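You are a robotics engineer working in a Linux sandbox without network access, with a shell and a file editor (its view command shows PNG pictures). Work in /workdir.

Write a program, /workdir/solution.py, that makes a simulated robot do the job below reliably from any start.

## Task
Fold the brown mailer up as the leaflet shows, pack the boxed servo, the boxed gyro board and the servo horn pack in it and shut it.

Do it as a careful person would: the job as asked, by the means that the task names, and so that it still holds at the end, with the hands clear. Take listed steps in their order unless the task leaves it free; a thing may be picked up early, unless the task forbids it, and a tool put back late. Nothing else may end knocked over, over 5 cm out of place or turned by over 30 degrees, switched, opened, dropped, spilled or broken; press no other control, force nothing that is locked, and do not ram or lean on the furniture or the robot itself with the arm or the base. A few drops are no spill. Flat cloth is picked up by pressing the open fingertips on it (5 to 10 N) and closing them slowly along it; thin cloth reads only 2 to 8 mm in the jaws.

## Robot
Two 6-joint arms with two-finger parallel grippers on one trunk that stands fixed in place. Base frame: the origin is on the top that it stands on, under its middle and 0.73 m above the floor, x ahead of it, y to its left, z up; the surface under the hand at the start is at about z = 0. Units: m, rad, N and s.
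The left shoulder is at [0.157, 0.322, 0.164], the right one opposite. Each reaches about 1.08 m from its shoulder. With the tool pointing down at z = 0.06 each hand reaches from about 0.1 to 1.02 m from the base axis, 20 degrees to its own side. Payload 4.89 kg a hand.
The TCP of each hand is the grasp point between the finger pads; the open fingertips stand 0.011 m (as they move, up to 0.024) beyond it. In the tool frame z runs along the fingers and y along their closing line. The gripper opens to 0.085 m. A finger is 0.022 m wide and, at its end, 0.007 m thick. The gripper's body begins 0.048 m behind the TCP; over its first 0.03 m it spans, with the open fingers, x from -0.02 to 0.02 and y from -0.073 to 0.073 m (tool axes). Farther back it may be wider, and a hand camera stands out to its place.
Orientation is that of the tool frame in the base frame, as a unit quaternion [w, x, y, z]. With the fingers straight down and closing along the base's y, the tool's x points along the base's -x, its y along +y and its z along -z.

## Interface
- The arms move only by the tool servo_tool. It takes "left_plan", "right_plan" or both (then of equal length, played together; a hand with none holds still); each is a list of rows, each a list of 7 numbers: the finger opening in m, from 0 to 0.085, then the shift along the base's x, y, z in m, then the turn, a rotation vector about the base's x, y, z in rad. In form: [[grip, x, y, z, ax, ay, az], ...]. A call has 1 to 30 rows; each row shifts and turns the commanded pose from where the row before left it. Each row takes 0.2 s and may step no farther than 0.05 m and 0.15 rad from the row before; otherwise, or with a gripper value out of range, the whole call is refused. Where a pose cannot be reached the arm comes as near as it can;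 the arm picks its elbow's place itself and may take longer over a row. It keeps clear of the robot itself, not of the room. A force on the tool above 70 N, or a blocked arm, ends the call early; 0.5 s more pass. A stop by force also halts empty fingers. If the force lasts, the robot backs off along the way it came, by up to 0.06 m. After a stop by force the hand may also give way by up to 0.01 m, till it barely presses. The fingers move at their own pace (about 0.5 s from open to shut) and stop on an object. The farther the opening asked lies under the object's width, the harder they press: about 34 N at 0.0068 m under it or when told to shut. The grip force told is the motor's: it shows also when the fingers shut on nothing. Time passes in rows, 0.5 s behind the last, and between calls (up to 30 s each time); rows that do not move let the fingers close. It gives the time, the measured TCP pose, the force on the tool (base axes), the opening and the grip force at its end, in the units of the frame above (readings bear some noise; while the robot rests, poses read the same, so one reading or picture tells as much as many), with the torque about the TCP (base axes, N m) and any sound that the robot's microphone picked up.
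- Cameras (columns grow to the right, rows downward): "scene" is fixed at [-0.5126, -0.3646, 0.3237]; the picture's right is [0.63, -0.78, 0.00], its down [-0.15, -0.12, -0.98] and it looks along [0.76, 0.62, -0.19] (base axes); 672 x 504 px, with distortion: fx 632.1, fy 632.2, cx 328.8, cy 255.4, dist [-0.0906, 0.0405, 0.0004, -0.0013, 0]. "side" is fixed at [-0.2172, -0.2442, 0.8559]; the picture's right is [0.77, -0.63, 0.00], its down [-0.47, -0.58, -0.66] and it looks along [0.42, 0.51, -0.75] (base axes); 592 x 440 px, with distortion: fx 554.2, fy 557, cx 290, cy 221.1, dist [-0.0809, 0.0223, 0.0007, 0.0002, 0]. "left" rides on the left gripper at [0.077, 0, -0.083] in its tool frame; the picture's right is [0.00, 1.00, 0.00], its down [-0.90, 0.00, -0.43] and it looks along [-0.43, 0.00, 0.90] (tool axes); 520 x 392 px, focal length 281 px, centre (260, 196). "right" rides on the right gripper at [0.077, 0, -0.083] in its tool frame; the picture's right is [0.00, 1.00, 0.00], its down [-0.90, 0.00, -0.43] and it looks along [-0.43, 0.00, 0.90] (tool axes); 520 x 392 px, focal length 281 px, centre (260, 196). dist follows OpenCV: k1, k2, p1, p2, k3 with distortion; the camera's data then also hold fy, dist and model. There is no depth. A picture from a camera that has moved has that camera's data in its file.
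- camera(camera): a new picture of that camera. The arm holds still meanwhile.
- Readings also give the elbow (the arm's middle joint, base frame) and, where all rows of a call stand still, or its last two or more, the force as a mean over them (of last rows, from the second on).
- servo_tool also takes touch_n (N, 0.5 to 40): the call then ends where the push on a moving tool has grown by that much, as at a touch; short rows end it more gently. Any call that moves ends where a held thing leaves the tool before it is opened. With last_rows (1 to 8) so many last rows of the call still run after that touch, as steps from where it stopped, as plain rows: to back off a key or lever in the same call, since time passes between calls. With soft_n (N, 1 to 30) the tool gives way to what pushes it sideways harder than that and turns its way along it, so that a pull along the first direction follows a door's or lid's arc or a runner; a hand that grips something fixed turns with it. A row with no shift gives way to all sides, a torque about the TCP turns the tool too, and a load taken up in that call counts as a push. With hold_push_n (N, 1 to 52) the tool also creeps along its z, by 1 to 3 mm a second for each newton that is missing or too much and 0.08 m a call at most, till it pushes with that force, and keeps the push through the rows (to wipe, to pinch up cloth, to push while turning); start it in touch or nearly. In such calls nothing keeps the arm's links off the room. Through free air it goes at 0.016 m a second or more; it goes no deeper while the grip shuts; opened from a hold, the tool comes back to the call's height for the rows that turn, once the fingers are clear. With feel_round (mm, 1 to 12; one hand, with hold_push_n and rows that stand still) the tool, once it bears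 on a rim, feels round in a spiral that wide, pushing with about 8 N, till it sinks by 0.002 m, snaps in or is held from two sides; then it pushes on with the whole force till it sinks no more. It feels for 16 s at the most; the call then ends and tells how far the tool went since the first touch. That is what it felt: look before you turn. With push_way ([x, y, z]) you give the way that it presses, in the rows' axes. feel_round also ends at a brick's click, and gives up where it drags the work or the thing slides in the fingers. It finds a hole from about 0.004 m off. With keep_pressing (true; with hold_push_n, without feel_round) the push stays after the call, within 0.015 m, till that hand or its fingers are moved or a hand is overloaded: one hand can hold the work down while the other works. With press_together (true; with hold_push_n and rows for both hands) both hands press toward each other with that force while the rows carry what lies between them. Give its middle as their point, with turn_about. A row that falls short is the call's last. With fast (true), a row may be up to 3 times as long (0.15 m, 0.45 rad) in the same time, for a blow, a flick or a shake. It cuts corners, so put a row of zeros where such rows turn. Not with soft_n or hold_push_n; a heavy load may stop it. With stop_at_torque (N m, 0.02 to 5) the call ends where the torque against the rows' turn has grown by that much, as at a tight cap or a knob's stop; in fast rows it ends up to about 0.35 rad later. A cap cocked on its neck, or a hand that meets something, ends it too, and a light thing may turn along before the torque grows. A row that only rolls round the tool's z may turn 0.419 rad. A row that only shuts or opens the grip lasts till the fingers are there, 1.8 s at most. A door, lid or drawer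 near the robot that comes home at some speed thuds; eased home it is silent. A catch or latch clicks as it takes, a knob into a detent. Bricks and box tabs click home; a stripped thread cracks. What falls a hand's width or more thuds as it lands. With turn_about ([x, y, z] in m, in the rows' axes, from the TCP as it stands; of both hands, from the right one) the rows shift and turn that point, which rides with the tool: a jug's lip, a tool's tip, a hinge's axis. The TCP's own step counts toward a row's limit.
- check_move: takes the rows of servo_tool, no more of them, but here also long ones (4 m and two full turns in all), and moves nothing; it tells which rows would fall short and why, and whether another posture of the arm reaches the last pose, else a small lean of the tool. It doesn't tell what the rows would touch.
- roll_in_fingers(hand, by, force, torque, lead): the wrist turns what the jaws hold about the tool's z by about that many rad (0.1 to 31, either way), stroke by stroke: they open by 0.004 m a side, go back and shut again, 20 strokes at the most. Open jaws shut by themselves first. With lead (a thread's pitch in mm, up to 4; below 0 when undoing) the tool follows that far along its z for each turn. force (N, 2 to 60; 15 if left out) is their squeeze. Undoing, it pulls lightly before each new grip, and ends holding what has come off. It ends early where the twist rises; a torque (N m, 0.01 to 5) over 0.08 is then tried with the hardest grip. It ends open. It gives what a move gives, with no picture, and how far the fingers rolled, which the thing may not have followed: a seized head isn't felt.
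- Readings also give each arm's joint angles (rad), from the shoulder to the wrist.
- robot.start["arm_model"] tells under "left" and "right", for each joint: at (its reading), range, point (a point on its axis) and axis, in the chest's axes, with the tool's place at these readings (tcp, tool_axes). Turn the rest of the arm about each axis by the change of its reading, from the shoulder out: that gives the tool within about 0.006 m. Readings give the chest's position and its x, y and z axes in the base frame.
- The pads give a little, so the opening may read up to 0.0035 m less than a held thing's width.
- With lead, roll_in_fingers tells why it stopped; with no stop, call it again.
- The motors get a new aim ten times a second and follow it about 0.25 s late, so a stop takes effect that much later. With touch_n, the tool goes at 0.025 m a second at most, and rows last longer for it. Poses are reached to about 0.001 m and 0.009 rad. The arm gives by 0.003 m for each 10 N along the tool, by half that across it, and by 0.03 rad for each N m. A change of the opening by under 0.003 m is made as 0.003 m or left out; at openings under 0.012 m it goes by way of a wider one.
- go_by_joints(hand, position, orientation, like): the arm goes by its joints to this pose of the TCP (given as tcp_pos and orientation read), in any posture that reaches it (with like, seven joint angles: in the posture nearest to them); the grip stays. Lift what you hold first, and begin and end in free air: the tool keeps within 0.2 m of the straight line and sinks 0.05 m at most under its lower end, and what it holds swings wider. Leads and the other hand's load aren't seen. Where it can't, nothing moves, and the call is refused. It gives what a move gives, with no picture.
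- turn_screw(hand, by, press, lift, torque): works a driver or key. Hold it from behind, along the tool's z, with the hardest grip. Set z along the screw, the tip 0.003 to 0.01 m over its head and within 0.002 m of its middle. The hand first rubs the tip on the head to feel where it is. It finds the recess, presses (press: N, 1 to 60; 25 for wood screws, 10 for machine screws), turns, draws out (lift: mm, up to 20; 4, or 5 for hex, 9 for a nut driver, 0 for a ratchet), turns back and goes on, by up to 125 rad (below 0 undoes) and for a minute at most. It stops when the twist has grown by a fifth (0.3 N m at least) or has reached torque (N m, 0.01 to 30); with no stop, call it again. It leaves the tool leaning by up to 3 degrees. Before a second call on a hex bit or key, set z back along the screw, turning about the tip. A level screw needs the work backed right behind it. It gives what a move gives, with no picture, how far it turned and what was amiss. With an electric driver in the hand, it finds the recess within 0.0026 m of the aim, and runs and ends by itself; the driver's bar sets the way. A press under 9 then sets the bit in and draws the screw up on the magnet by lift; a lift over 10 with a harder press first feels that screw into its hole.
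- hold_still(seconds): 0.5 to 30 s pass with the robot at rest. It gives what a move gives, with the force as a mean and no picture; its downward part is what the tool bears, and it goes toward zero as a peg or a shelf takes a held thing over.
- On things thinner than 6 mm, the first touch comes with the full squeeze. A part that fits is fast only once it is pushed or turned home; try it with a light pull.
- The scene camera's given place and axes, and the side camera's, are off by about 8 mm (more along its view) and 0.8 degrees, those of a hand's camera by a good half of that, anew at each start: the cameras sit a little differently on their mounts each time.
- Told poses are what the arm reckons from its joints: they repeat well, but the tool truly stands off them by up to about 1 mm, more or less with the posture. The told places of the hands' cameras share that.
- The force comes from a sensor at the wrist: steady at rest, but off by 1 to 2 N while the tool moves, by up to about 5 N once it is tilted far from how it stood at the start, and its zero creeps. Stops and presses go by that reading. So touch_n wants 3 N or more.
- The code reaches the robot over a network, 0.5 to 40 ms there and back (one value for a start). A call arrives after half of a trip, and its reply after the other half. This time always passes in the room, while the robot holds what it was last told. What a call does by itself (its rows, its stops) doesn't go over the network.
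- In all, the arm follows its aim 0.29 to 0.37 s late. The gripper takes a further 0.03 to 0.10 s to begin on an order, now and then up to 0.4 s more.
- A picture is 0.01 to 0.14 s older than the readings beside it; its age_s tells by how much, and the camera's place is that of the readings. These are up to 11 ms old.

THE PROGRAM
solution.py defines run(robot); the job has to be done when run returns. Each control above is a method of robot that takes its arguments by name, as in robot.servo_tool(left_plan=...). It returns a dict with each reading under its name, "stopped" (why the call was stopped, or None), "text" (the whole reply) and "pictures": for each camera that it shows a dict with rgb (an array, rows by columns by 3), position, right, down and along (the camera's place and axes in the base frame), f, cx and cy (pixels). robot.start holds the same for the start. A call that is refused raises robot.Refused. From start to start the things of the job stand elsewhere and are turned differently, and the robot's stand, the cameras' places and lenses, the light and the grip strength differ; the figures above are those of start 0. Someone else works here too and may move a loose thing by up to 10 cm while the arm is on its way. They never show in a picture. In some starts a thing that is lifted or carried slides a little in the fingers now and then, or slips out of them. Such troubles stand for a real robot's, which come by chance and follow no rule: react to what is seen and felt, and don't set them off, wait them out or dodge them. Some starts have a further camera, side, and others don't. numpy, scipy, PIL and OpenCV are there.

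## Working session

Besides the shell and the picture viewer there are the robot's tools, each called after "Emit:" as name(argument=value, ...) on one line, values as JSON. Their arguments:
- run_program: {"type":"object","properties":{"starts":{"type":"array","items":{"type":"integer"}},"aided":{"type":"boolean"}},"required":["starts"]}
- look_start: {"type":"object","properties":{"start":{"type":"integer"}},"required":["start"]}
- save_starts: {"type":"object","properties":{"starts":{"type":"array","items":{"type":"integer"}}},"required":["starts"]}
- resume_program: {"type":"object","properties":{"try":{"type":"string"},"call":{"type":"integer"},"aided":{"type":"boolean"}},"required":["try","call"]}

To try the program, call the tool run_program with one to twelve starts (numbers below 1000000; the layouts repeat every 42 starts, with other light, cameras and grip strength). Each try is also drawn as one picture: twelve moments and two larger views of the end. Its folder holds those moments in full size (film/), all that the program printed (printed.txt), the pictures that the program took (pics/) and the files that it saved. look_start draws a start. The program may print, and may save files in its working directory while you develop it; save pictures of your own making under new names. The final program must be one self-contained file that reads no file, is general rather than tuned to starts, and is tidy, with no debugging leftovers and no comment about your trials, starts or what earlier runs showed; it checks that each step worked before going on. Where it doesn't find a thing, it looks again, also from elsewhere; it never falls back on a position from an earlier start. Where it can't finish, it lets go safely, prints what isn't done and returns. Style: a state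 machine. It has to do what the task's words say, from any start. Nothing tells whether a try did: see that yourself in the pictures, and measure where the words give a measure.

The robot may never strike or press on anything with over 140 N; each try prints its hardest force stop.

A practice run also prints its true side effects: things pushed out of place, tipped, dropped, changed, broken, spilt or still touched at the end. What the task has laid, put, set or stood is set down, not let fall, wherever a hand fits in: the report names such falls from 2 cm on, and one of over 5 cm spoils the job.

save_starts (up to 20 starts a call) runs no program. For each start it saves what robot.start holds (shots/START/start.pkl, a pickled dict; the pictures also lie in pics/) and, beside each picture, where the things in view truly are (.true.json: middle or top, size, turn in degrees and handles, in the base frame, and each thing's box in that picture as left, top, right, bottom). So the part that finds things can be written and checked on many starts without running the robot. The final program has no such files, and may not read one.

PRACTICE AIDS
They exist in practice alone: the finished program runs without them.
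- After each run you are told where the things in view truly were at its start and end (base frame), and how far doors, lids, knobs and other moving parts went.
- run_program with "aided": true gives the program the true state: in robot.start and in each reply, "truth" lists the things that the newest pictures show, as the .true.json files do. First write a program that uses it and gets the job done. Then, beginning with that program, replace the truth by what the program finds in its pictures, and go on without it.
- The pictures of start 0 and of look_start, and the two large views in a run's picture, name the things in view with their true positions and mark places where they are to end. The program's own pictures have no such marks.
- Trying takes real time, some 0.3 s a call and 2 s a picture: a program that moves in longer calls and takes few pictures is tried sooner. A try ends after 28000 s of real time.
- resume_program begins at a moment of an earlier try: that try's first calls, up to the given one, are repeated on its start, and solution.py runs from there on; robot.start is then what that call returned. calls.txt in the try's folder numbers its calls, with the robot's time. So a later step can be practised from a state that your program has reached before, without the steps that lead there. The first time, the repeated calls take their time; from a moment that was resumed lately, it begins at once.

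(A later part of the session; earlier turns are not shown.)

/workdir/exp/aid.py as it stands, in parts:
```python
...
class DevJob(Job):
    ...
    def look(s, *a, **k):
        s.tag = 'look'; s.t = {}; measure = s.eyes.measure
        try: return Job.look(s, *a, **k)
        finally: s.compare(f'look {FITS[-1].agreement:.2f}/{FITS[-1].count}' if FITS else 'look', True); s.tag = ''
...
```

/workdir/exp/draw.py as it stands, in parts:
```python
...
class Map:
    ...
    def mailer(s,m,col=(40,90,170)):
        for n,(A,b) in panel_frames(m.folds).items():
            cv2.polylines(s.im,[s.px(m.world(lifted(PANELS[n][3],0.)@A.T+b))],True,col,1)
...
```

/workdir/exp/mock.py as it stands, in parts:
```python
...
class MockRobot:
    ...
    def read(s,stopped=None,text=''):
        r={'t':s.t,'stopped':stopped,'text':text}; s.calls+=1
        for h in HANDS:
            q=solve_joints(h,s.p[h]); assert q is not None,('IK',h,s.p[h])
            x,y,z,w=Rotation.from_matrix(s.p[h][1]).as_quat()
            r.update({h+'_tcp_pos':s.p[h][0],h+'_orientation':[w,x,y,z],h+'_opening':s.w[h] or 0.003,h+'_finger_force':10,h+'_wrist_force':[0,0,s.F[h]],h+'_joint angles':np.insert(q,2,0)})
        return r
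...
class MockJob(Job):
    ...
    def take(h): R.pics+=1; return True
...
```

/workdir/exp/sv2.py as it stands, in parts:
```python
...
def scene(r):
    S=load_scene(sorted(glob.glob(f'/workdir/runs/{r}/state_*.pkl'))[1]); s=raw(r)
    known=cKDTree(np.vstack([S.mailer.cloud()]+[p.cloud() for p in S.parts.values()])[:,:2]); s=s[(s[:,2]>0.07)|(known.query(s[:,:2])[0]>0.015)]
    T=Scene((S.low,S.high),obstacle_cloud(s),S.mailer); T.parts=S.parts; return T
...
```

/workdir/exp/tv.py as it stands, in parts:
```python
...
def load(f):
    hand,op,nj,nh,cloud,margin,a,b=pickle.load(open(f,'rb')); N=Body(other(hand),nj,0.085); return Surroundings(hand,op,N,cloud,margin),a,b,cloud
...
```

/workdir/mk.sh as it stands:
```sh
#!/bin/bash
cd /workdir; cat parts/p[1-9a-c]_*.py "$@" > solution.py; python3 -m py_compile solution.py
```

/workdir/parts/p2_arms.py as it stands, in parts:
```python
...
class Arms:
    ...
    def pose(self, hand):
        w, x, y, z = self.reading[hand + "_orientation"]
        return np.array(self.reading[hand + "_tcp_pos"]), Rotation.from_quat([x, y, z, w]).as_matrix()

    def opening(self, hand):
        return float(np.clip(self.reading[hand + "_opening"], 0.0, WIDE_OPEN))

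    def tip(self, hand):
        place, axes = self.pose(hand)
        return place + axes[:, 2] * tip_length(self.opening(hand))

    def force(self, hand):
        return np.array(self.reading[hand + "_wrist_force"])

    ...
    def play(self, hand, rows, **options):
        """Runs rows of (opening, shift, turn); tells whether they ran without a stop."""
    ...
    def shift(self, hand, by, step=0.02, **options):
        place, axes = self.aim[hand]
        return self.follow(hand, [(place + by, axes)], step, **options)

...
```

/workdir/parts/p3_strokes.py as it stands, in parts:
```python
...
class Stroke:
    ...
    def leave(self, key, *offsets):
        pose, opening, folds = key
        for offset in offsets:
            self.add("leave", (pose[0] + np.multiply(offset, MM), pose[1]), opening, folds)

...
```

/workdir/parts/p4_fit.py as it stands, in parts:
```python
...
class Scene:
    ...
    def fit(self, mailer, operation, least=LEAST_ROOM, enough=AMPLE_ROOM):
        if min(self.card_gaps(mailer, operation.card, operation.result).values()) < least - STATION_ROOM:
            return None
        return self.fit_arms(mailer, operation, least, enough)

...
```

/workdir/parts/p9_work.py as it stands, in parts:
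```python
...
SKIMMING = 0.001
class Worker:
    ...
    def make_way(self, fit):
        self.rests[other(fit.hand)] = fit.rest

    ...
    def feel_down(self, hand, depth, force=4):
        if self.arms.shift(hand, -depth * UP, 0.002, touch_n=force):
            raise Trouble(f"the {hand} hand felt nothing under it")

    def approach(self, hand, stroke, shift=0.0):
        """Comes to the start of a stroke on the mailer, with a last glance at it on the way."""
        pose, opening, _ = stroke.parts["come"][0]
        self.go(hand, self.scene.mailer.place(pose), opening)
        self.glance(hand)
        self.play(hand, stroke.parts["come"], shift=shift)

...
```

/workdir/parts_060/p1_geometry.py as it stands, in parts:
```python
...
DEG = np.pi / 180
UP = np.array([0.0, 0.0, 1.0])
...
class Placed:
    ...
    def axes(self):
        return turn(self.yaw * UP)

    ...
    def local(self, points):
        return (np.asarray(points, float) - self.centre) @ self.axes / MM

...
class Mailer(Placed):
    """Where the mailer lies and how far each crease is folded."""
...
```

```bash
cd /workdir && export OMP_NUM_THREADS=1; python3 exp/lg.py 063_start87 630 644 pics; cp v/tmp.jpg v/a.jpg; python3 exp/lg.py 063_start99 215 250 pics; cp v/tmp.jpg v/b.jpg; sed -n 99,106p runs/063_start91/calls.txt | cut -c1-400; python3 exp/lg.py 063_start99 170 290
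```

```text
99 281.7 s servo_tool
100 287.1 s servo_tool
101 287.1 s camera
102 289.0 s servo_tool
103 291.0 s servo_tool
104 291.9 s servo_tool
105 294.7 s servo_tool
106 298.0 s servo_tool
171 ('raise_back',) look (0.282,-0.240,225.0) back=70 front=83 lid=1
173 ('raise_back',) look (0.282,-0.240,225.0) back=70 front=83 lid=1
175 ('raise_back',) look (0.282,-0.240,225.0) back=70 front=83 lid=1
184 ('press_back',) look (0.282,-0.240,225.0) back=87 front=83 LBE=-14 lid=1
186 ('press_back',) look (0.282,-0.240,225.0) back=87 front=83 LBE=-14 lid=1
189 ('press_back',) look (0.282,-0.240,225.0) back=87 front=83 LBE=-14 lid=1
199 ('press_back',) look (0.282,-0.240,224.0) back=93 front=71 LBE=-28 lid=0
201 ('press_back',) look (0.282,-0.240,224.0) back=93 front=71 LBE=-28 lid=0
204 ('press_back',) look (0.282,-0.240,224.0) back=93 front=71 LBE=-28 lid=0
209 ('fold_ear', 'left', 'back') glance (0.284,-0.239,224.0) back=92 front=71 lid=0 RBE=-28
218 ('fold_ear', 'left', 'back') glance (0.282,-0.158,225.0) back=88 front=83 lid=0 RBE=-28
229 ('fold_ear', 'left', 'back') look (0.282,-0.158,225.0) back=85 front=90 lid=-0 RBE=-28
231 ('fold_ear', 'left', 'back') look (0.282,-0.158,225.0) back=85 front=90 lid=-0 RBE=-28
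234 ('fold_ear', 'left', 'back') look (0.282,-0.158,225.0) back=85 front=90 lid=-0 RBE=-28
243 ('fold_ear', 'left', 'back') look (0.282,-0.158,225.0) back=85 front=90 lid=-0 RBE=-28
245 ('fold_ear', 'left', 'back') look (0.282,-0.158,225.0) back=85 front=90 lid=-0 RBE=-28
248 ('fold_ear', 'left', 'back') look (0.282,-0.158,225.0) back=85 front=90 lid=-0 RBE=-28
257 ('fold_ear', 'left', 'back') look (0.282,-0.158,225.0) back=85 front=90 lid=-0 RBE=-28
259 ('fold_ear', 'left', 'back') look (0.282,-0.158,225.0) back=85 front=90 lid=-0 RBE=-28
262 ('fold_ear', 'left', 'back') look (0.282,-0.158,225.0) back=85 front=90 lid=-0 RBE=-28
271 ('fold_ear', 'left', 'back') look (0.282,-0.158,225.0) back=85 front=90 lid=-0 RBE=-28
273 ('fold_ear', 'left', 'back') look (0.282,-0.158,225.0) back=85 front=90 lid=-0 RBE=-28
276 ('fold_ear', 'left', 'back') look (0.282,-0.158,225.0) back=85 front=90 lid=-0 RBE=-28
285 ('fold_ear', 'left', 'back') look (0.282,-0.158,225.0) back=85 front=90 lid=-0 RBE=-28
287 ('fold_ear', 'left', 'back') look (0.282,-0.158,225.0) back=85 front=90 lid=-0 RBE=-28
290 ('fold_ear', 'left', 'back') look (0.282,-0.158,225.0) back=85 front=90 lid=-0 RBE=-28
```

View /workdir/v/a.jpg

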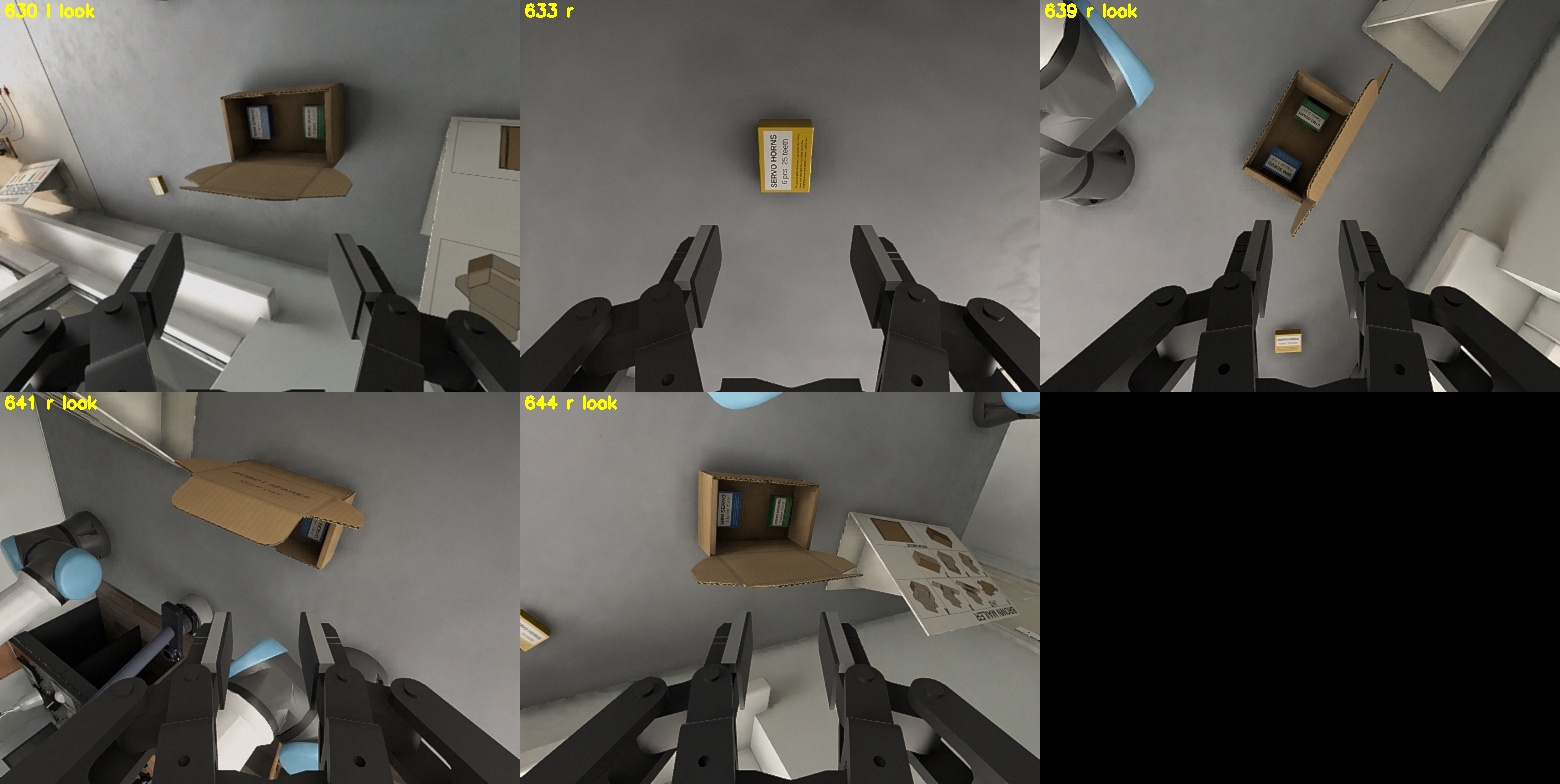

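View /workdir/v/b.jpg

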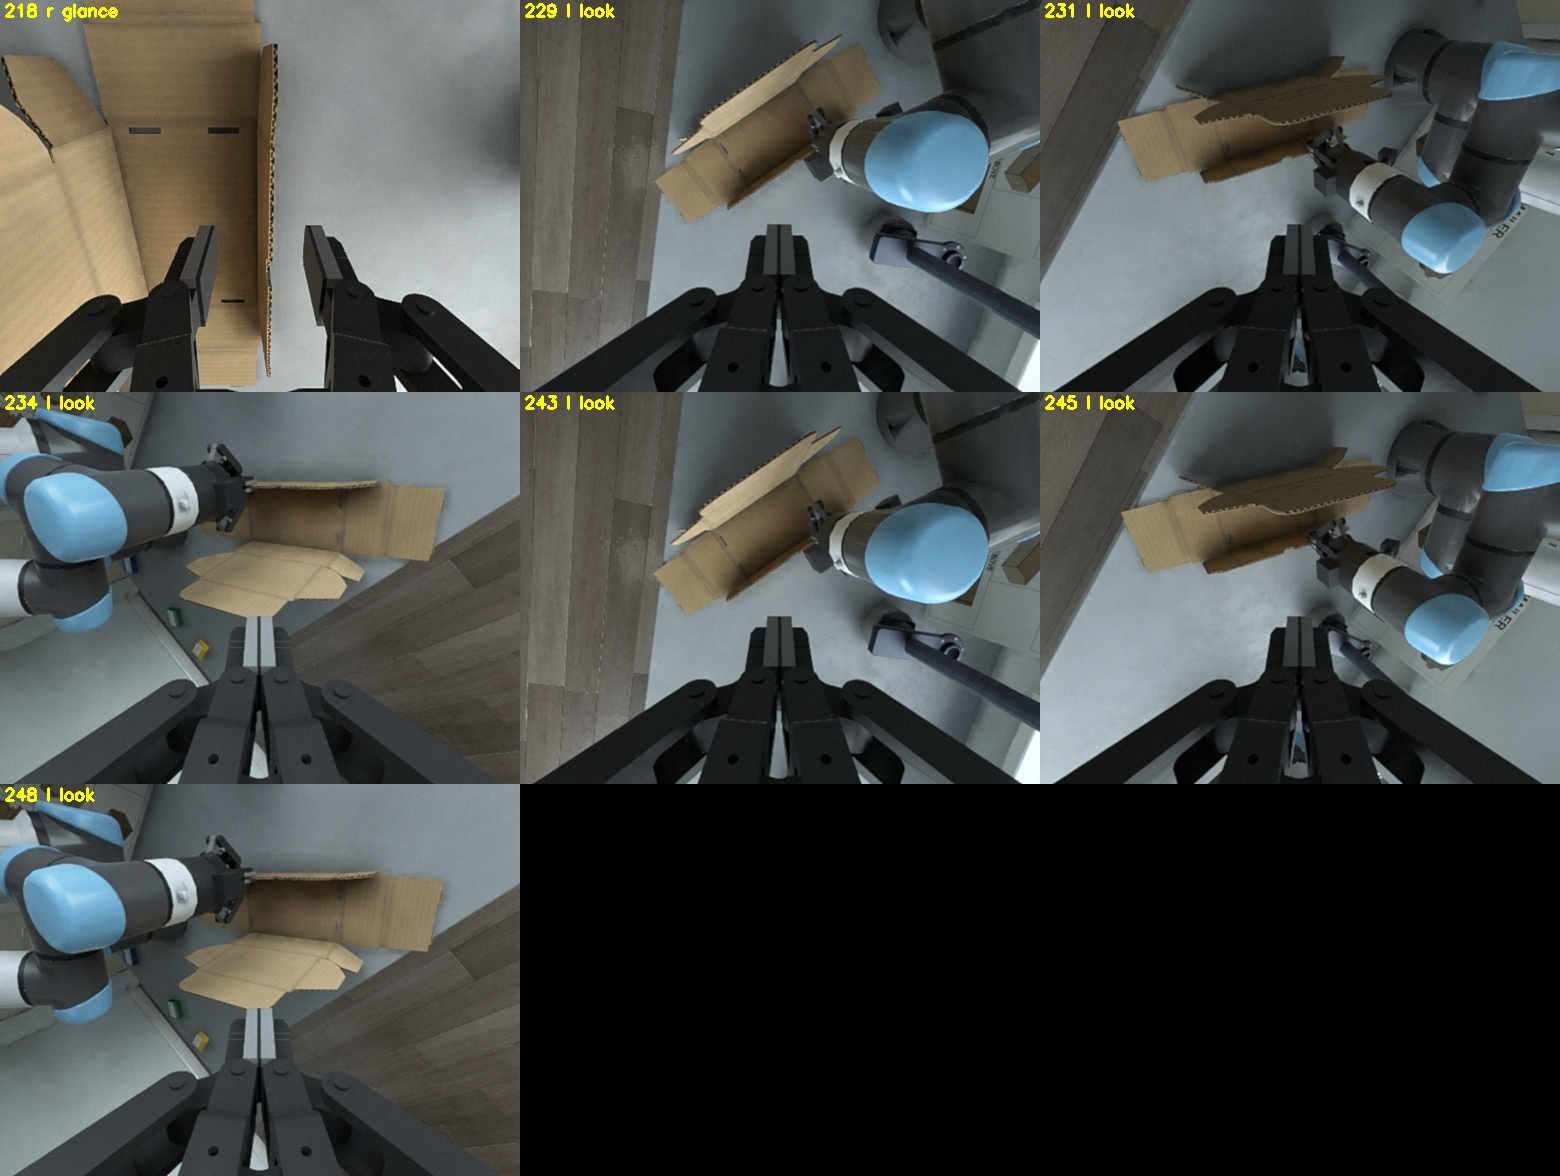

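```bash
cd /workdir && cat parts/p5_pictures.py; sed -n 1,400p parts/p7_find.py | grep -n "def \|^class \|^[A-Z_, ]* = "
```

```text
# ---------------------------------------------------------------- pictures

SIGHT_LINE = unit([-0.24, 0, 0.97])
FIELD_OF_VIEW = np.array([0.88, 0.66])
CARD_WARMTH, CARD_GREEN, GREEN_WEIGHT = 0.48, 0.05, 6.0
MOUNT_SPREAD = np.array([0.003, 0.003, 0.004, 0.006, 0.006, 0.006])


def camera_pose(pose):
    return pose[0] + pose[1] @ CAMERA_PLACE, pose[1] @ CAMERA_AXES


def unblocked(eye, points, shapes):
    """Which points can be seen from the eye past all the balls."""
    centres = (shapes[:, :3] - eye).astype(np.float32)
    apart = np.linalg.norm(centres, axis=1) > shapes[:, 3] + 0.025
    centres, radii = centres[apart], shapes[apart, 3] + 0.003
    far = np.linalg.norm(points - eye, axis=1, keepdims=True).astype(np.float32)
    toward = ((points - eye) / far).astype(np.float32) @ centres.T
    along = np.clip(toward, 0, far)
    return np.all(along * (along - 2 * toward) > (radii ** 2 - (centres ** 2).sum(1)).astype(np.float32), axis=1)


def in_view(camera, points, shapes):
    seen = (points - camera[0]) @ camera[1]
    return np.all(np.abs(seen[:, :2]) < FIELD_OF_VIEW * seen[:, 2:], axis=1) & unblocked(camera[0], points, shapes)


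def view_poses(target, distance, slants):
    """TCP poses that aim the hand's camera at a target, from each (tilt, bearing) in degrees."""
    for tilt, bearing in slants:
        back = np.cos(tilt * DEG) * UP + np.sin(tilt * DEG) * heading(bearing * DEG)
        for side in range(0, 360, 20):
            upright = tool_axes(side * DEG)
            axis = np.cross(upright @ SIGHT_LINE, -back)
            axes = turn(axis / np.sinc(np.arcsin(np.linalg.norm(axis)) / np.pi)) @ upright
            yield target + distance * back - axes @ CAMERA_PLACE, axes


class Picture:
    """A hand camera's picture, with the parts that the robot itself hides."""

    def __init__(self, hand, data, shapes):
        self.hand = hand
        self.rgb = np.asarray(data["rgb"])
        self.told = np.array(data["position"]), np.column_stack([data["right"], data["down"], data["along"]])
        self.focal, self.middle = data["f"], np.array([data["cx"], data["cy"]]) - 0.5
        self.mount(np.zeros(6))
        self.shade = np.log(cv2.GaussianBlur(self.rgb.astype(np.float32), (0, 0), 0.7) + 6)
        self.grey = self.shade.mean(2)
        rows, columns = self.rgb.shape[:2]
        self.pixels = np.dstack(np.meshgrid(np.arange(columns), np.arange(rows))).astype(np.float32)
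        coarse = self.eye + 2 * self.rays(self.pixels[2::4, 2::4])
        clear = unblocked(self.eye, coarse.reshape(-1, 3), shapes).reshape(coarse.shape[:2]).astype(np.uint8)
        self.clear = cv2.erode(cv2.resize(clear, (columns, rows), interpolation=cv2.INTER_NEAREST), np.ones((9, 9)))

    def mount(self, error):
        """Sets how far the camera sits off its told place and axes."""
        self.eye, self.axes = self.told[0] + self.told[1] @ error[:3], self.told[1] @ turn(error[3:])

    def balance(self, grey):
        """Sets how warm and how green each pixel is beside the table's grey."""
        red, green, blue = np.moveaxis(self.shade - grey, 2, 0)
        self.warm, self.green = np.float32(red - blue), np.float32(green - (red + blue) / 2)
        self.card = (self.warm + GREEN_WEIGHT * self.green) / (CARD_WARMTH + GREEN_WEIGHT * CARD_GREEN)
        self.votes = np.clip(4 * self.card - 2, -1, 1) * self.clear

    def project(self, points):
        seen = (np.asarray(points) - self.eye) @ self.axes
        return np.where(seen[..., 2:] > 0.02, self.middle + self.focal * seen[..., :2] / seen[..., 2:], -999.0)

    def rays(self, pixels):
        flat = (np.asarray(pixels, float) - self.middle) / self.focal
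        return np.concatenate([flat, np.ones_like(flat[..., :1])], -1) @ self.axes.T

    def ground(self, pixels, height=0.0):
        rays = self.rays(pixels)
        return self.eye + rays * (height - self.eye[2]) / np.minimum(rays[..., 2:], -1e-3)

    def shows(self, pixels):
        return sample(self.clear, pixels, cv2.INTER_NEAREST) > 0


def sample(image, pixels, way=cv2.INTER_LINEAR):
    """The image's values at an array of pixels; zero beyond its rim."""
    pixels = np.asarray(pixels, np.float32)
    rows = pixels.reshape(-1, pixels.shape[-2] if pixels.ndim > 2 else 1, 2)
    values = cv2.remap(image, rows, None, way, borderMode=cv2.BORDER_CONSTANT)
    return values.reshape(pixels.shape[:-1] + image.shape[2:])
5:def rim_of(outline, step):
16:def crease_numbers():
27:def panel_map():
35:def lineage(name):
39:NAMES = list(PANELS)
40:MAP_MIDDLE = 300
41:RIMS = [rim_of(panel[3], 5.0) for panel in PANELS.values()]
42:RIM_DOTS, RIM_WAYS = (np.vstack(column) for column in zip(*RIMS))
43:RIM_OWNERS = np.repeat(np.arange(len(RIMS)), [len(points) for points, _ in RIMS])
44:RIM_CREASES = crease_numbers()
45:PANEL_MAP = panel_map()
46:CARRIED_BY = np.array([[name in lineage(panel) for name in NAMES] for panel in NAMES])
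47:CREASE_DOTS = lifted([panel[1] for panel in PANELS.values()], CARD / 2)
48:CREASE_AXES = lifted([(way[1], -way[0]) for _, _, way, _ in PANELS.values()], 0.0)
52:class Model:
55:    def __init__(self, mailer):
61:    def place(self, panels, flat_points):
64:    def rim(self, depths, numbers=slice(None)):
68:    def slopes(self, points, numbers):
76:    def exposed(self, eye, points):
84:    def silhouette(self, picture):
92:    def edges(self, picture):
115:def profiles(image, edges, reach):
122:def outline_strength(picture, edges, reach):
128:def inner_strength(picture, edges, reach):
135:def match(strength, edges, reach):
148:EDGE_KINDS = ((outline_strength, 0.08), (inner_strength, 0.02))
149:PLACE_SPREAD = (0.01, 0.01, 0.06)
153:class Mounts:
156:    def __init__(self, errors=None, sureness=None):
160:    def fix(self, pictures):
165:def edge_misses(picture, model, edges):
176:def fold_spread(folds, name):
187:def fit_mailer(pictures, mailer, mounts, reaches=(14, 8, 4, 2.5)):
194:    def model_at(values):
220:def support(pictures, mailer):
232:def search_mailer(pictures, mailer, spread, turns):
250:SPRUNG_ROLL = (43.0, 67.0)
251:CLEARLY_BETTER = 15.0
254:def fold_choices(name):
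265:def measure_mailer(pictures, guesses, mounts, doubtful):
267:    def fitted(guess):
271:    def settled():
```

```bash
cd /workdir && sed -n 160,290p parts/p7_find.py; python3 - <<'E'
import pickle,glob
for f in sorted(glob.glob('/workdir/runs/063_start99/state_0[12]*.pkl')):
    d=pickle.load(open(f,'rb')); m=d['scene'][2][2]; print(f[-8:-4],{k:round(v) for k,v in m.items() if abs(v)>2})
E
ls runs/063_start99/film; sed -n 220,230p runs/063_start99/calls.txt
```

```text
    def fix(self, pictures):
        for picture in pictures:
            picture.mount(self.errors.reshape(2, 6)[HANDS.index(picture.hand)])


def edge_misses(picture, model, edges):
    """By how many pixels the model misses found edges, and how that changes with the model and the cameras' errors."""
    points = model.rim(edges.depths, edges.numbers)
    seen, pixels = (points - picture.eye) @ picture.axes, picture.project(points)
    pull = np.column_stack([edges.normals, -(edges.normals * seen[:, :2]).sum(1) / seen[:, 2]]) * picture.focal / seen[:, 2:]
    cameras = np.zeros((len(points), 2, 6))
    cameras[:, HANDS.index(picture.hand)] = np.hstack([-pull, np.cross(pull, seen)])
    slopes = np.einsum("npi,ni->np", model.slopes(points, edges.numbers), pull @ picture.axes.T)
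    return ((pixels - edges.pixels) * edges.normals).sum(1), np.hstack([slopes, cameras.reshape(-1, 12)])


def fold_spread(folds, name):
    """By how many degrees a fold may be off: what lies on the table or is rolled shut hardly moves."""
    if any(is_rolled(folds, side) and name in boxed_in(side) for side in SIDES):
        return 1.5
    if abs(folds[name]) > 5:
        return 4.0
    if all(folds[member] < 10 for member in lineage(name)):
        return 0.3
    return 4.0 if name == "flap" else 1.0


def fit_mailer(pictures, mailer, mounts, reaches=(14, 8, 4, 2.5)):
    """Moves the mailer, its folds and the cameras onto the edges in the pictures."""
    own = 3 + len(NAMES)
    spreads = np.array([*PLACE_SPREAD, *(fold_spread(mailer.folds, name) for name in NAMES)])
    firmness = block_diag(np.diag(spreads ** -2.0), mounts.sureness)
    start = np.array([*mailer.centre[:2], mailer.yaw, *(mailer.folds[name] for name in NAMES), *mounts.errors])

    def model_at(values):
        Mounts(values[own:]).fix(pictures)
        return Model(Mailer(values[:2], values[2], dict(zip(NAMES, values[3:own]))))

    values, model = start, model_at(start)
    for reach in reaches:
        sought, matches = 0, []
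        for picture in pictures:
            for kind, edges in enumerate(model.edges(picture)[:1 + (reach < 5)]):
                sought += len(edges.numbers) * (kind == 0)
                if len(edges.numbers):
                    matches.append((picture, kind, match(EDGE_KINDS[kind][0](picture, edges, reach + 1), edges, reach)))
        for _ in range(3):
            sureness, pull, agreeing = firmness.copy(), firmness @ (start - values), 0
            for picture, kind, edges in matches:
                misses, slopes = edge_misses(picture, model, edges)
                weighted = slopes.T * EDGE_KINDS[kind][1] / (1 + (misses / (0.3 * reach)) ** 2)
                sureness += weighted @ slopes
                pull -= weighted @ misses
                agreeing += (np.abs(misses) < 0.6 * reach).sum() * (kind == 0)
            values = values + np.linalg.solve(sureness, pull)
            model = model_at(values)
    learned = Mounts(values[own:], np.linalg.inv(np.linalg.inv(sureness)[own:, own:]))
    return Finding(model.mailer, agreeing / max(60, sought), sought, learned)


def support(pictures, mailer):
    """How well a shape of the mailer explains the card's colour and the edges in the pictures, in rim points."""
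    model, total = Model(mailer), 0.0
    for picture in pictures:
        area = (np.linalg.norm(picture.eye - mailer.centre) / picture.focal / MM) ** 2
        total += area * cv2.mean(picture.votes * model.silhouette(picture))[0] * picture.votes.size / 150
        for (strength, _), edges in zip(EDGE_KINDS, model.edges(picture)):
            if len(edges.numbers):
                total += (np.clip(strength(picture, edges, 1).max(1), 0, 1) - 0.55).sum()
    return total


def search_mailer(pictures, mailer, spread, turns):
    """The place within spread, and the turn among these, at which the mailer covers the most card colour."""
    body = mailer.local(mailer.cloud())[::9]
    hull = RIM_DOTS[::5]
    around = lifted(np.vstack([hull + 16 * heading(angle)[:2] for angle in np.arange(6) * np.pi / 3]), 0.0)
    around = around[cKDTree(mailer.local(mailer.cloud())[:, :2]).query(around[:, :2])[0] > 14][::2]
    shifts = lifted(np.dstack(np.meshgrid(*[np.arange(-spread, spread + 0.001, 0.01)] * 2)).reshape(-1, 2), 0.0)
    votes = [cv2.GaussianBlur(picture.votes, (0, 0), 2) for picture in pictures]
    best = (-np.inf, None)
    for angle in turns:
        trial = Mailer(mailer.centre, mailer.yaw + angle * DEG, mailer.folds)
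        scores = sum(sign * sample(vote, picture.project(trial.world(points) + shifts[:, None])).mean(1)
                     for picture, vote in zip(pictures, votes) for points, sign in ((body, 1), (around, -0.5)))
        if scores.max() > best[0]:
            best = scores.max(), Mailer(trial.centre + shifts[scores.argmax()], trial.yaw, trial.folds)
    return best[1]


SPRUNG_ROLL = (43.0, 67.0)
CLEARLY_BETTER = 15.0


def fold_choices(name):
    """The shapes that a fold may have come to; a side wall may be straight, or sprung open from a roll."""
    if name.endswith("outer"):
        shapes = [(outer, 0, 0) for outer in range(0, 91, 5)] + [(outer, *SPRUNG_ROLL) for outer in range(0, 66, 5)] + [(90, 90, 90)]
        return [dict(zip(side_panels(name.split()[0]), map(float, shape))) for shape in shapes]
    if name == "lid":
        return [{"lid": lid, "flap": flap} for lid in np.arange(-10.0, 91, 5) for flap in (0.0, 55.0, 90.0)]
    angles = np.arange(-20.0, 121, 2.5 if name == "back" else 5)
    return [] if name.endswith(("base", "top", "inner")) else [{name: angle} for angle in angles]


def measure_mailer(pictures, guesses, mounts, doubtful):
    """Finds the mailer's place and the doubtful folds; an angle far from the guessed one must fit clearly better."""
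    def fitted(guess):
        finding = fit_mailer(pictures, guess, mounts)
        return support(pictures, finding.mailer), finding

    def settled():
        return Mailer(best.mailer.centre, best.mailer.yaw, guesses[0].folds | {name: best.mailer.folds[name] for name in measured})

    score, best = max(map(fitted, guesses), key=lambda pair: pair[0])
    measured = set()
    for choices in filter(None, map(fold_choices, doubtful)):
        best.mounts.fix(pictures)
        choice = max(choices, key=lambda folds: support(pictures, settled().bent(folds)))
        if any(abs(angle - best.mailer.folds[name]) > 2.5 for name, angle in choice.items()):
            rival_score, rival = fitted(settled().bent(choice))
            if rival_score > score + CLEARLY_BETTER:
                score, best = rival_score, rival
        measured.update(choice)
    best.mounts.fix(pictures)
    return best._replace(mailer=settled())
0110 {'front': 85, 'left front ear': -8, 'right front ear': -8}
0144 {'front': 85, 'back': 45, 'left front ear': -8, 'right front ear': -8}
0175 {'front': 85, 'back': 71, 'flap': 2, 'left front ear': -8, 'right front ear': -8}
0189 {'front': 86, 'back': 88, 'left front ear': -8, 'left back ear': -18, 'right front ear': -8, 'right back ear': -17}
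0204 {'front': 75, 'back': 94, 'left front ear': -8, 'left back ear': -22, 'right front ear': -8, 'right back ear': -22}
0234 {'front': 90, 'back': 85, 'left front ear': -8, 'left back ear': -21, 'right front ear': -8, 'right back ear': -22}
0248 {'front': 90, 'back': 85, 'left front ear': -8, 'left back ear': -21, 'right front ear': -8, 'right back ear': -22}
0262 {'front': 90, 'back': 85, 'left front ear': -8, 'left back ear': -21, 'right front ear': -8, 'right back ear': -22}
0276 {'front': 90, 'back': 84, 'left front ear': -8, 'left back ear': -20, 'right front ear': -8, 'right back ear': -22}
0290 {'front': 90, 'back': 85, 'left front ear': -8, 'left back ear': -20, 'right front ear': -8, 'right back ear': -22}
00_0s.png
01_27s.png
02_62s.png
03_122s.png
04_162s.png
05_213s.png
06_291s.png
07_391s.png
08_497s.png
09_613s.png
10_782s.png
11_926s.png
220 695.5 s servo_tool
221 701.6 s servo_tool
222 703.2 s servo_tool
223 709.8 s servo_tool
224 710.8 s servo_tool
225 717.3 s hold_still
226 719.8 s servo_tool
227 721.2 s servo_tool
228 728.0 s servo_tool
229 728.0 s camera
230 731.5 s servo_tool
```

```bash
cd /workdir && export OMP_NUM_THREADS=1; python3 exp/lg.py 063_start91 98 135 pics; python3 exp/lg.py 063_start91 98 200; sed -n 100,122p runs/063_start91/calls.txt
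```

```text
98 ('place_blank',) look (0.203,-0.018,218.0) 
101 ('place_blank',) glance (0.203,-0.018,218.0) 
109 ('recover',) look (0.199,-0.013,217.0) lid=0
112 ('recover',) look (0.199,-0.013,217.0) lid=0
115 ('recover',) look (0.199,-0.013,217.0) 
124 ('recover',) look (0.200,-0.014,217.0) lid=0
127 ('recover',) look (0.200,-0.014,217.0) lid=0
130 ('recover',) look (0.200,-0.014,217.0) 
139 ('recover',) look (0.207,-0.024,218.0) lid=0
142 ('recover',) look (0.207,-0.024,218.0) lid=0
145 ('recover',) look (0.207,-0.024,218.0) 
154 ('recover',) look (0.197,-0.007,217.0) lid=0
156 ('recover',) look (0.197,-0.007,217.0) lid=0
159 ('recover',) look (0.197,-0.007,217.0) 
167 ('recover',) look (0.190,0.010,216.0) 
171 ('recover',) look (0.190,0.010,216.0) lid=-0
174 ('recover',) look (0.190,0.010,216.0) 
182 ('recover',) look (0.186,0.021,216.0) 
186 ('recover',) look (0.186,0.021,216.0) lid=0
188 ('recover',) look (0.186,0.021,216.0) lid=0
198 ('recover',) look (0.187,0.019,217.0) 
100 287.1 s servo_tool
101 287.1 s camera
102 289.0 s servo_tool
103 291.0 s servo_tool
104 291.9 s servo_tool
105 294.7 s servo_tool
106 298.0 s servo_tool
107 305.4 s servo_tool
108 307.1 s servo_tool
109 307.1 s camera
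110 311.8 s servo_tool
111 315.6 s servo_tool
112 315.6 s camera
113 320.1 s servo_tool
114 324.3 s servo_tool
115 324.3 s camera
116 331.3 s servo_tool
117 332.9 s servo_tool
118 334.9 s servo_tool
119 335.8 s servo_tool
120 337.7 s servo_tool
121 340.4 s servo_tool
122 347.7 s servo_tool
```

View /workdir/v/tmp.jpg

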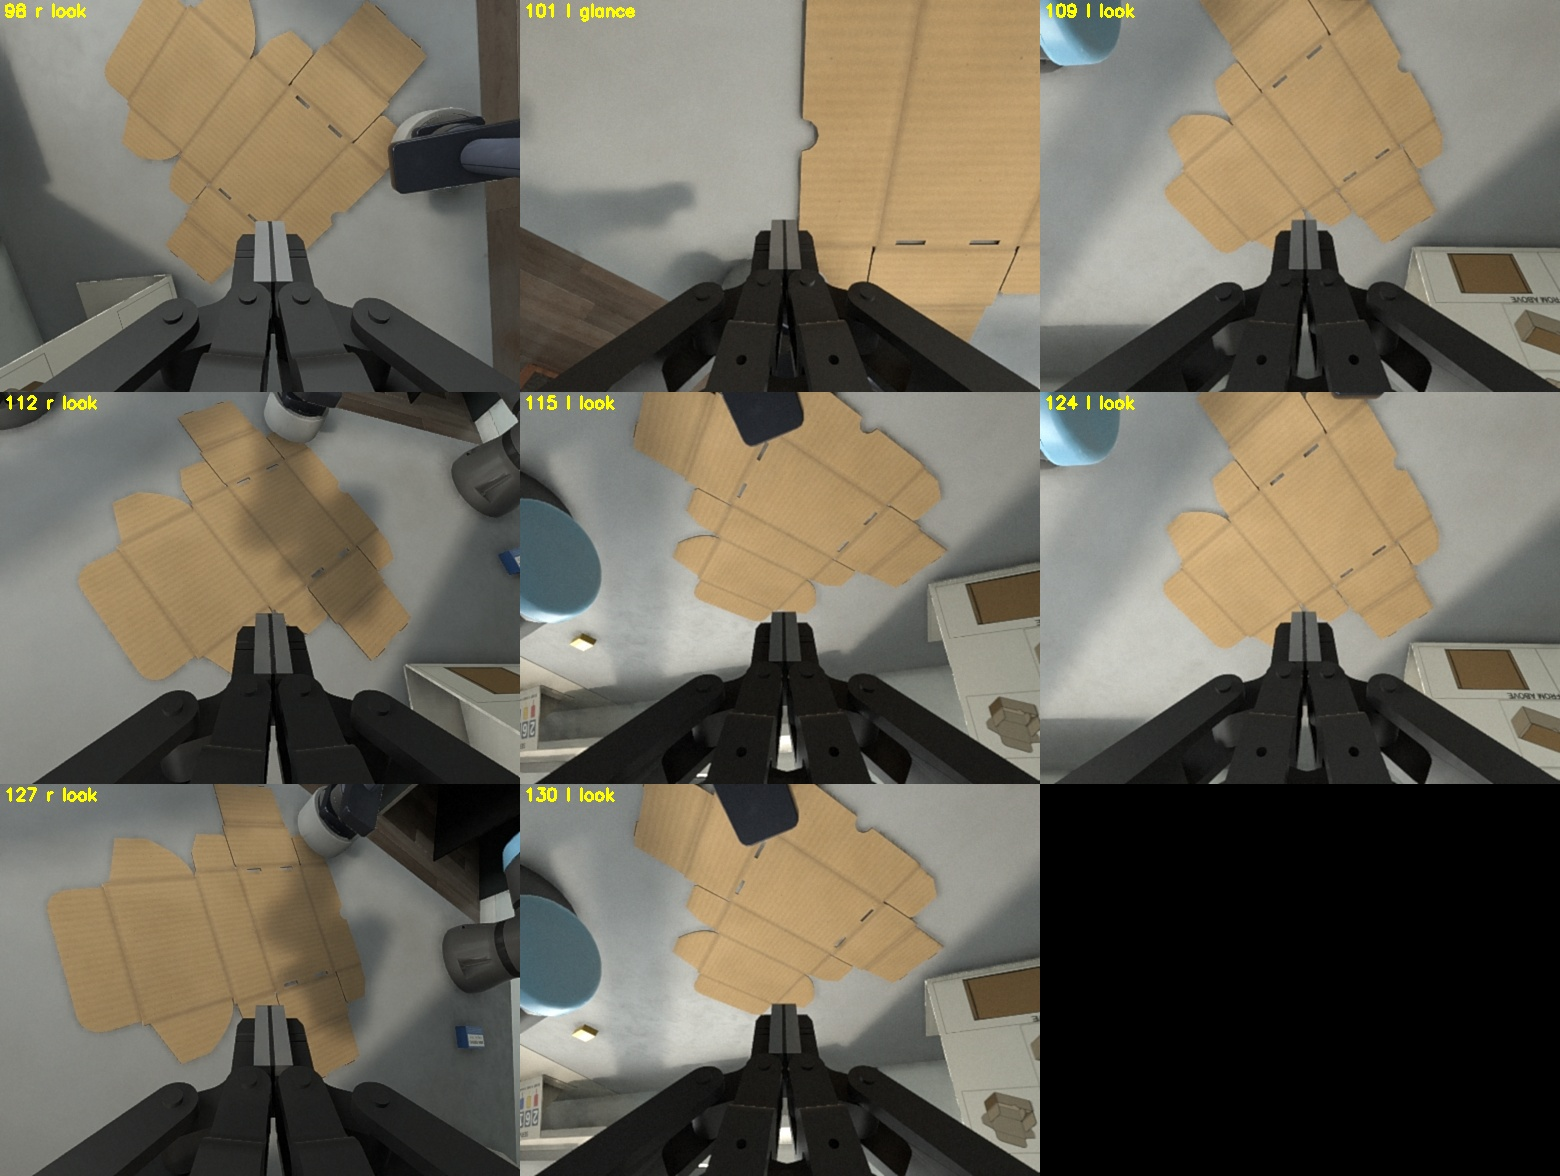

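```bash
cd /workdir && cat > /tmp/flags.py <<'E'
RESUME='/workdir/runs/063_start91/state_0098.pkl'
def push_blank(self, fit):
    hand, stroke = fit.hand, fit.stroke; A=self.arms
    def show(t): print(t, np.round(self.scene.mailer.local(A.tip(hand)),1), np.round(self.scene.mailer.axes.T@A.force(hand),1), np.round(A.reading[hand+'_ft_torque'],2), round(A.opening(hand),4), A.reading[hand+'_finger_force'], A.reading['stopped'])
    print(np.round(stroke.parts['come'][-1][0][1],2))
    self.make_way(fit); self.approach(hand, stroke); show('come')
    self.feel_down(hand, 0.016); show('felt')
    keys = stroke.parts["push"]
    table = A.pose(hand)[0][2] - keys[0][0][0][2]; print('table',table)
    A.shift(hand, SKIMMING * UP); show('up')
    for k in keys[:5]:
        self.play(hand, [k], 0.01, shift=(table + SKIMMING) * UP); show('push')
        self.eyes.take(hand)
    self.leave(hand, stroke); self.look()
    raise SystemExit
DevJob.push_blank=push_blank
_r=run
def run(robot):
    try: _r(robot)
    except SystemExit: print(open('out.txt').read())
E
./mk.sh exp/aid.py /tmp/flags.py
```

```text
(no output)
```

Emit:
resume_program(try="063_start91", call=98, aided=true)

```text
start 91: the program ran to its end; ended at 306 s after 18 calls; force stops 0; side effects: none; picture: runs/064_start91/film.png
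truly, at the start (base frame, m): brown mailer middle [0.06, 0.19, 0.002], turned -106.0 degrees; boxed servo middle [0.232, 0.433, 0.01], turned -74.0 degrees; brown mailer inside top [0.064, 0.189, 0.003], turned -106.0 degrees; boxed gyro board middle [0.141, -0.032, 0.009], turned -126.0 degrees; servo horn pack middle [0.262, -0.059, 0.009], turned -81.0 degrees; brown mailer tuck flap middle [0.307, 0.117, 0.002], turned to -0.0 degrees (shut 90.0, open 0.0); mailer leaflet middle [0.515, 0.342, 0.133], turned -91.0 degrees; door lever middle [0.772, 0.861, 0.291], turned to -0.0 degrees (shut 0.0, open 40.0); light switch rocker middle [0.734, 0.45, 0.463], turned to 7.0 degrees (shut -7.0, open 7.0); brown mailer lid middle [0.227, 0.141, 0.002], turned to -0.0 degrees (shut 90.0, open 0.0); brown mailer right lid wing middle [0.198, 0.04, 0.002], turned to 0.0 degrees (shut 90.0, open 0.0); brown mailer left lid wing middle [0.257, 0.242, 0.002], turned to 0.0 degrees (shut 90.0, open 0.0); brown mailer back wall middle [0.145, 0.165, 0.002], turned to -0.0 degrees (shut 90.0, open 0.0); brown mailer right back ear middle [0.111, 0.055, 0.002], turned to 0.0 degrees (shut 90.0, open 0.0)
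truly, at the end (base frame, m): brown mailer middle [0.263, -0.099, 0.002], turned -152.0 degrees; boxed servo middle [0.232, 0.433, 0.01], turned -74.0 degrees; brown mailer inside top [0.265, -0.102, 0.003], turned -152.0 degrees; boxed gyro board middle [0.162, -0.678, 0.009], turned -124.0 degrees; servo horn pack middle [0.361, -0.643, 0.009], turned -77.0 degrees; brown mailer front wall middle [0.222, -0.022, 0.002], turned to -0.0 degrees (shut 90.0, open 0.0); brown mailer right front ear middle [0.121, -0.077, 0.002], turned to 0.0 degrees (shut 90.0, open 0.0); brown mailer right outer wall middle [0.153, -0.158, 0.002], turned to -0.0 degrees (shut 90.0, open 0.0); brown mailer left front ear middle [0.323, 0.032, 0.002], turned to 0.1 degrees (shut 90.0, open 0.0); brown mailer back wall middle [0.305, -0.176, 0.002], turned to 0.0 degrees (shut 90.0, open 0.0); brown mailer right wall top middle [0.123, -0.175, 0.002], turned to 0.0 degrees (shut 90.0, open 0.0); brown mailer left outer wall middle [0.373, -0.039, 0.002], turned to 0.0 degrees (shut 90.0, open 0.0); brown mailer right back ear middle [0.203, -0.23, 0.002], turned to 0.0 degrees (shut 90.0, open 0.0); brown mailer right inner wall middle [0.092, -0.191, 0.002], turned to 0.0 degrees (shut 90.0, open 0.0); brown mailer left wall top middle [0.404, -0.023, 0.002], turned to 0.0 degrees (shut 90.0, open 0.0); brown mailer left back ear middle [0.406, -0.12, 0.002], turned to 0.0 degrees (shut 90.0, open 0.0)
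truly, parts that move: brown mailer tuck flap turns from 90 (shut) to 0 (open) degrees: -0 at the start, -0 to -0 on the way, 0 at the end; door lever turns from 0 (shut) to 40 (open) degrees: -0 at the start, -0 to -0 on the way, -0 at the end; light switch rocker turns from -7 (shut) to 7 (open) degrees: 7 at the start, 7 to 7 on the way, 7 at the end; brown mailer lid turns from 90 (shut) to 0 (open) degrees: -0 at the start, -0 to 0.1 on the way, 0 at the end; brown mailer right lid wing turns from 90 (shut) to 0 (open) degrees: 0 at the start, 0 to 0 on the way, 0 at the end; brown mailer left lid wing turns from 90 (shut) to 0 (open) degrees: 0 at the start, 0 to 0 on the way, 0 at the end; brown mailer back wall turns from 90 (shut) to 0 (open) degrees: -0 at the start, -0.1 to -0 on the way, 0 at the end; brown mailer right back ear turns from 90 (shut) to 0 (open) degrees: 0 at the start, 0 to 0 on the way, 0 at the end
== #0 t=275 cpu=0 22:12:48 place_blank
[[ 0.  1.  0.]
 [ 1. -0.  0.]
 [ 0.  0. -1.]]
come [ -30.  -137.6    9.7] [ 0.4 -0.4  0.8] [-0.02 -0.1   0.03] 0.0 31.5 None
felt [ -30.2 -137.7    0.2] [-0.1 -0.1  0.6] [-0.01 -0.03  0.03] 0.0 31.5 stopped in row 8 (right hand): the force on the tool changed by as much as was asked; the commanded pose now lies on the row's line, as far along as the tool got
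table 0.00018321924470060189
up [ -30.  -137.6    0.9] [0.6 0.  0. ] [ 0.02 -0.07  0.01] 0.0 31.3 None
push [ -30.1 -129.4    1.2] [-0.6 -1.2  0.2] [-0.19 -0.03  0.02] 0.0 31.4 None
push [ -33.9 -116.5    1.6] [ 0.  -0.6 -0.3] [-0.1  -0.05  0.01] 0.0 32.1 None
push [ -36.8 -103.7    0.9] [ 0.  -0.8 -0.5] [-0.11 -0.06  0.01] 0.0 31.6 None
push [-40.3 -90.7   1.3] [ 0.5 -0.5 -0.9] [-0.03 -0.05  0.01] 0.0 32.4 None
push [-43.2 -77.3   0.8] [ 0.1 -0.8 -0.6] [-0.09 -0.06  0.  ] 0.0 32.1 None
    predicted (0.202,-0.019,217.9) station (0.240,-0.120,195.0)
    poor fit 0.01/237 of 1 pictures
    look 0.96/257 (0.263,-0.099,208.0) err 1.1,-2.0,0.4
```

```bash
cd /workdir && cat >> /tmp/flags.py <<'E'
_res=DevJob.resume
def resume(s,p): _res(s,p); s.station=Mailer((0.28,-0.12),225*DEG,s.scene.mailer.folds)
DevJob.resume=resume
E
./mk.sh exp/aid.py /tmp/flags.py
```

```text
(no output)
```

Emit:
resume_program(try="063_start91", call=98, aided=true)

```text
start 91: the program ran to its end; ended at 312 s after 19 calls; force stops 0; side effects: none; picture: runs/065_start91/film.png
truly, at the start (base frame, m): brown mailer middle [0.06, 0.19, 0.002], turned -106.0 degrees; boxed servo middle [0.232, 0.433, 0.01], turned -74.0 degrees; brown mailer inside top [0.064, 0.189, 0.003], turned -106.0 degrees; boxed gyro board middle [0.141, -0.032, 0.009], turned -126.0 degrees; servo horn pack middle [0.262, -0.059, 0.009], turned -81.0 degrees; brown mailer tuck flap middle [0.307, 0.117, 0.002], turned to -0.0 degrees (shut 90.0, open 0.0); mailer leaflet middle [0.515, 0.342, 0.133], turned -91.0 degrees; door lever middle [0.772, 0.861, 0.291], turned to -0.0 degrees (shut 0.0, open 40.0); light switch rocker middle [0.734, 0.45, 0.463], turned to 7.0 degrees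 (shut -7.0, open 7.0); brown mailer lid middle [0.227, 0.141, 0.002], turned to -0.0 degrees (shut 90.0, open 0.0); brown mailer right lid wing middle [0.198, 0.04, 0.002], turned to 0.0 degrees (shut 90.0, open 0.0); brown mailer left lid wing middle [0.257, 0.242, 0.002], turned to 0.0 degrees (shut 90.0, open 0.0); brown mailer back wall middle [0.145, 0.165, 0.002], turned to -0.0 degrees (shut 90.0, open 0.0); brown mailer right back ear middle [0.111, 0.055, 0.002], turned to 0.0 degrees (shut 90.0, open 0.0)
truly, at the end (base frame, m): brown mailer middle [0.224, -0.047, 0.002], turned -137.0 degrees; boxed servo middle [0.232, 0.433, 0.01], turned -74.0 degrees; brown mailer inside top [0.227, -0.05, 0.003], turned -137.0 degrees; boxed gyro board middle [0.162, -0.678, 0.009], turned -124.0 degrees; servo horn pack middle [0.361, -0.643, 0.009], turned -77.0 degrees; brown mailer back wall middle [0.284, -0.112, 0.002], turned to -0.1 degrees (shut 90.0, open 0.0); brown mailer front wall middle [0.165, 0.017, 0.002], turned to 0.2 degrees (shut 90.0, open 0.0); brown mailer right outer wall middle [0.132, -0.132, 0.002], turned to 0.1 degrees (shut 90.0, open 0.0); brown mailer right back ear middle [0.199, -0.189, 0.002], turned to 0.0 degrees (shut 90.0, open 0.0); brown mailer left outer wall middle [0.316, 0.037, 0.002], turned to 0.1 degrees (shut 90.0, open 0.0); brown mailer right front ear middle [0.081, -0.062, 0.002], turned to 0.3 degrees (shut 90.0, open 0.0); brown mailer left back ear middle [0.368, -0.033, 0.002], turned to 0.1 degrees (shut 90.0, open 0.0); brown mailer right wall top middle [0.107, -0.156, 0.002], turned to 0.0 degrees (shut 90.0, open 0.0); brown mailer left front ear middle [0.25, 0.094, 0.002], turned to 0.2 degrees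 (shut 90.0, open 0.0); brown mailer lid middle [0.343, -0.176, 0.002], turned to 0.0 degrees (shut 90.0, open 0.0); brown mailer left wall top middle [0.342, 0.061, 0.002], turned to 0.0 degrees (shut 90.0, open 0.0)
truly, parts that move: brown mailer tuck flap turns from 90 (shut) to 0 (open) degrees: -0 at the start, -0 to -0 on the way, -0 at the end; door lever turns from 0 (shut) to 40 (open) degrees: -0 at the start, -0 to -0 on the way, -0 at the end; light switch rocker turns from -7 (shut) to 7 (open) degrees: 7 at the start, 7 to 7 on the way, 7 at the end; brown mailer lid turns from 90 (shut) to 0 (open) degrees: -0 at the start, -0 to -0 on the way, 0 at the end; brown mailer right lid wing turns from 90 (shut) to 0 (open) degrees: 0 at the start, 0 to 0 on the way, 0 at the end; brown mailer left lid wing turns from 90 (shut) to 0 (open) degrees: 0 at the start, 0 to 0 on the way, 0 at the end; brown mailer back wall turns from 90 (shut) to 0 (open) degrees: -0 at the start, -0.1 to 0.1 on the way, -0.1 at the end; brown mailer right back ear turns from 90 (shut) to 0 (open) degrees: 0 at the start, 0 to 0 on the way, 0 at the end
== #0 t=275 cpu=0 22:14:19 place_blank
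[[-1.  0.  0.]
 [ 0.  1.  0.]
 [ 0.  0. -1.]]
come [  29.8 -133.8    9.6] [ 0.8 -0.3 -0.2] [ 0.02 -0.11  0.01] 0.0 28.9 None
felt [  30.1 -133.6   -0.3] [ 0.3 -0.6  0.9] [-0.05 -0.08  0.03] 0.0 28.3 stopped in row 8 (left hand): the force on the tool changed by as much as was asked; the commanded pose now lies on the row's line, as far along as the tool got
table -0.00031678075529939856
up [  30.  -133.7    0.7] [ 0.5 -0.   0.3] [ 0.05 -0.08  0.03] 0.0 28.5 None
push [  29.6 -126.1    0.7] [ 0.1 -1.5  0.4] [-0.12 -0.07  0.01] 0.0 28.7 None
push [  33.  -113.     2.2] [-0.3 -2.5  5.8] [ 0.   -0.09  0.01] 0.0 28.7 None
push [  36.6 -100.6    2.3] [-0.1 -3.2  6.5] [ 0.01 -0.1  -0.03] 0.0 32.1 None
push [ 39.5 -87.2   2.7] [-0.4 -4.1  7. ] [-0.11 -0.08  0.  ] 0.0 31.7 None
push [ 42.6 -74.4   2.5] [-1.9 -2.2  8. ] [-0.03  0.09 -0.01] 0.0 32.2 None
    predicted (0.202,-0.019,217.9) station (0.280,-0.120,225.0)
    look 0.98/259 (0.224,-0.047,223.0) err -0.8,-2.1,-0.4
```

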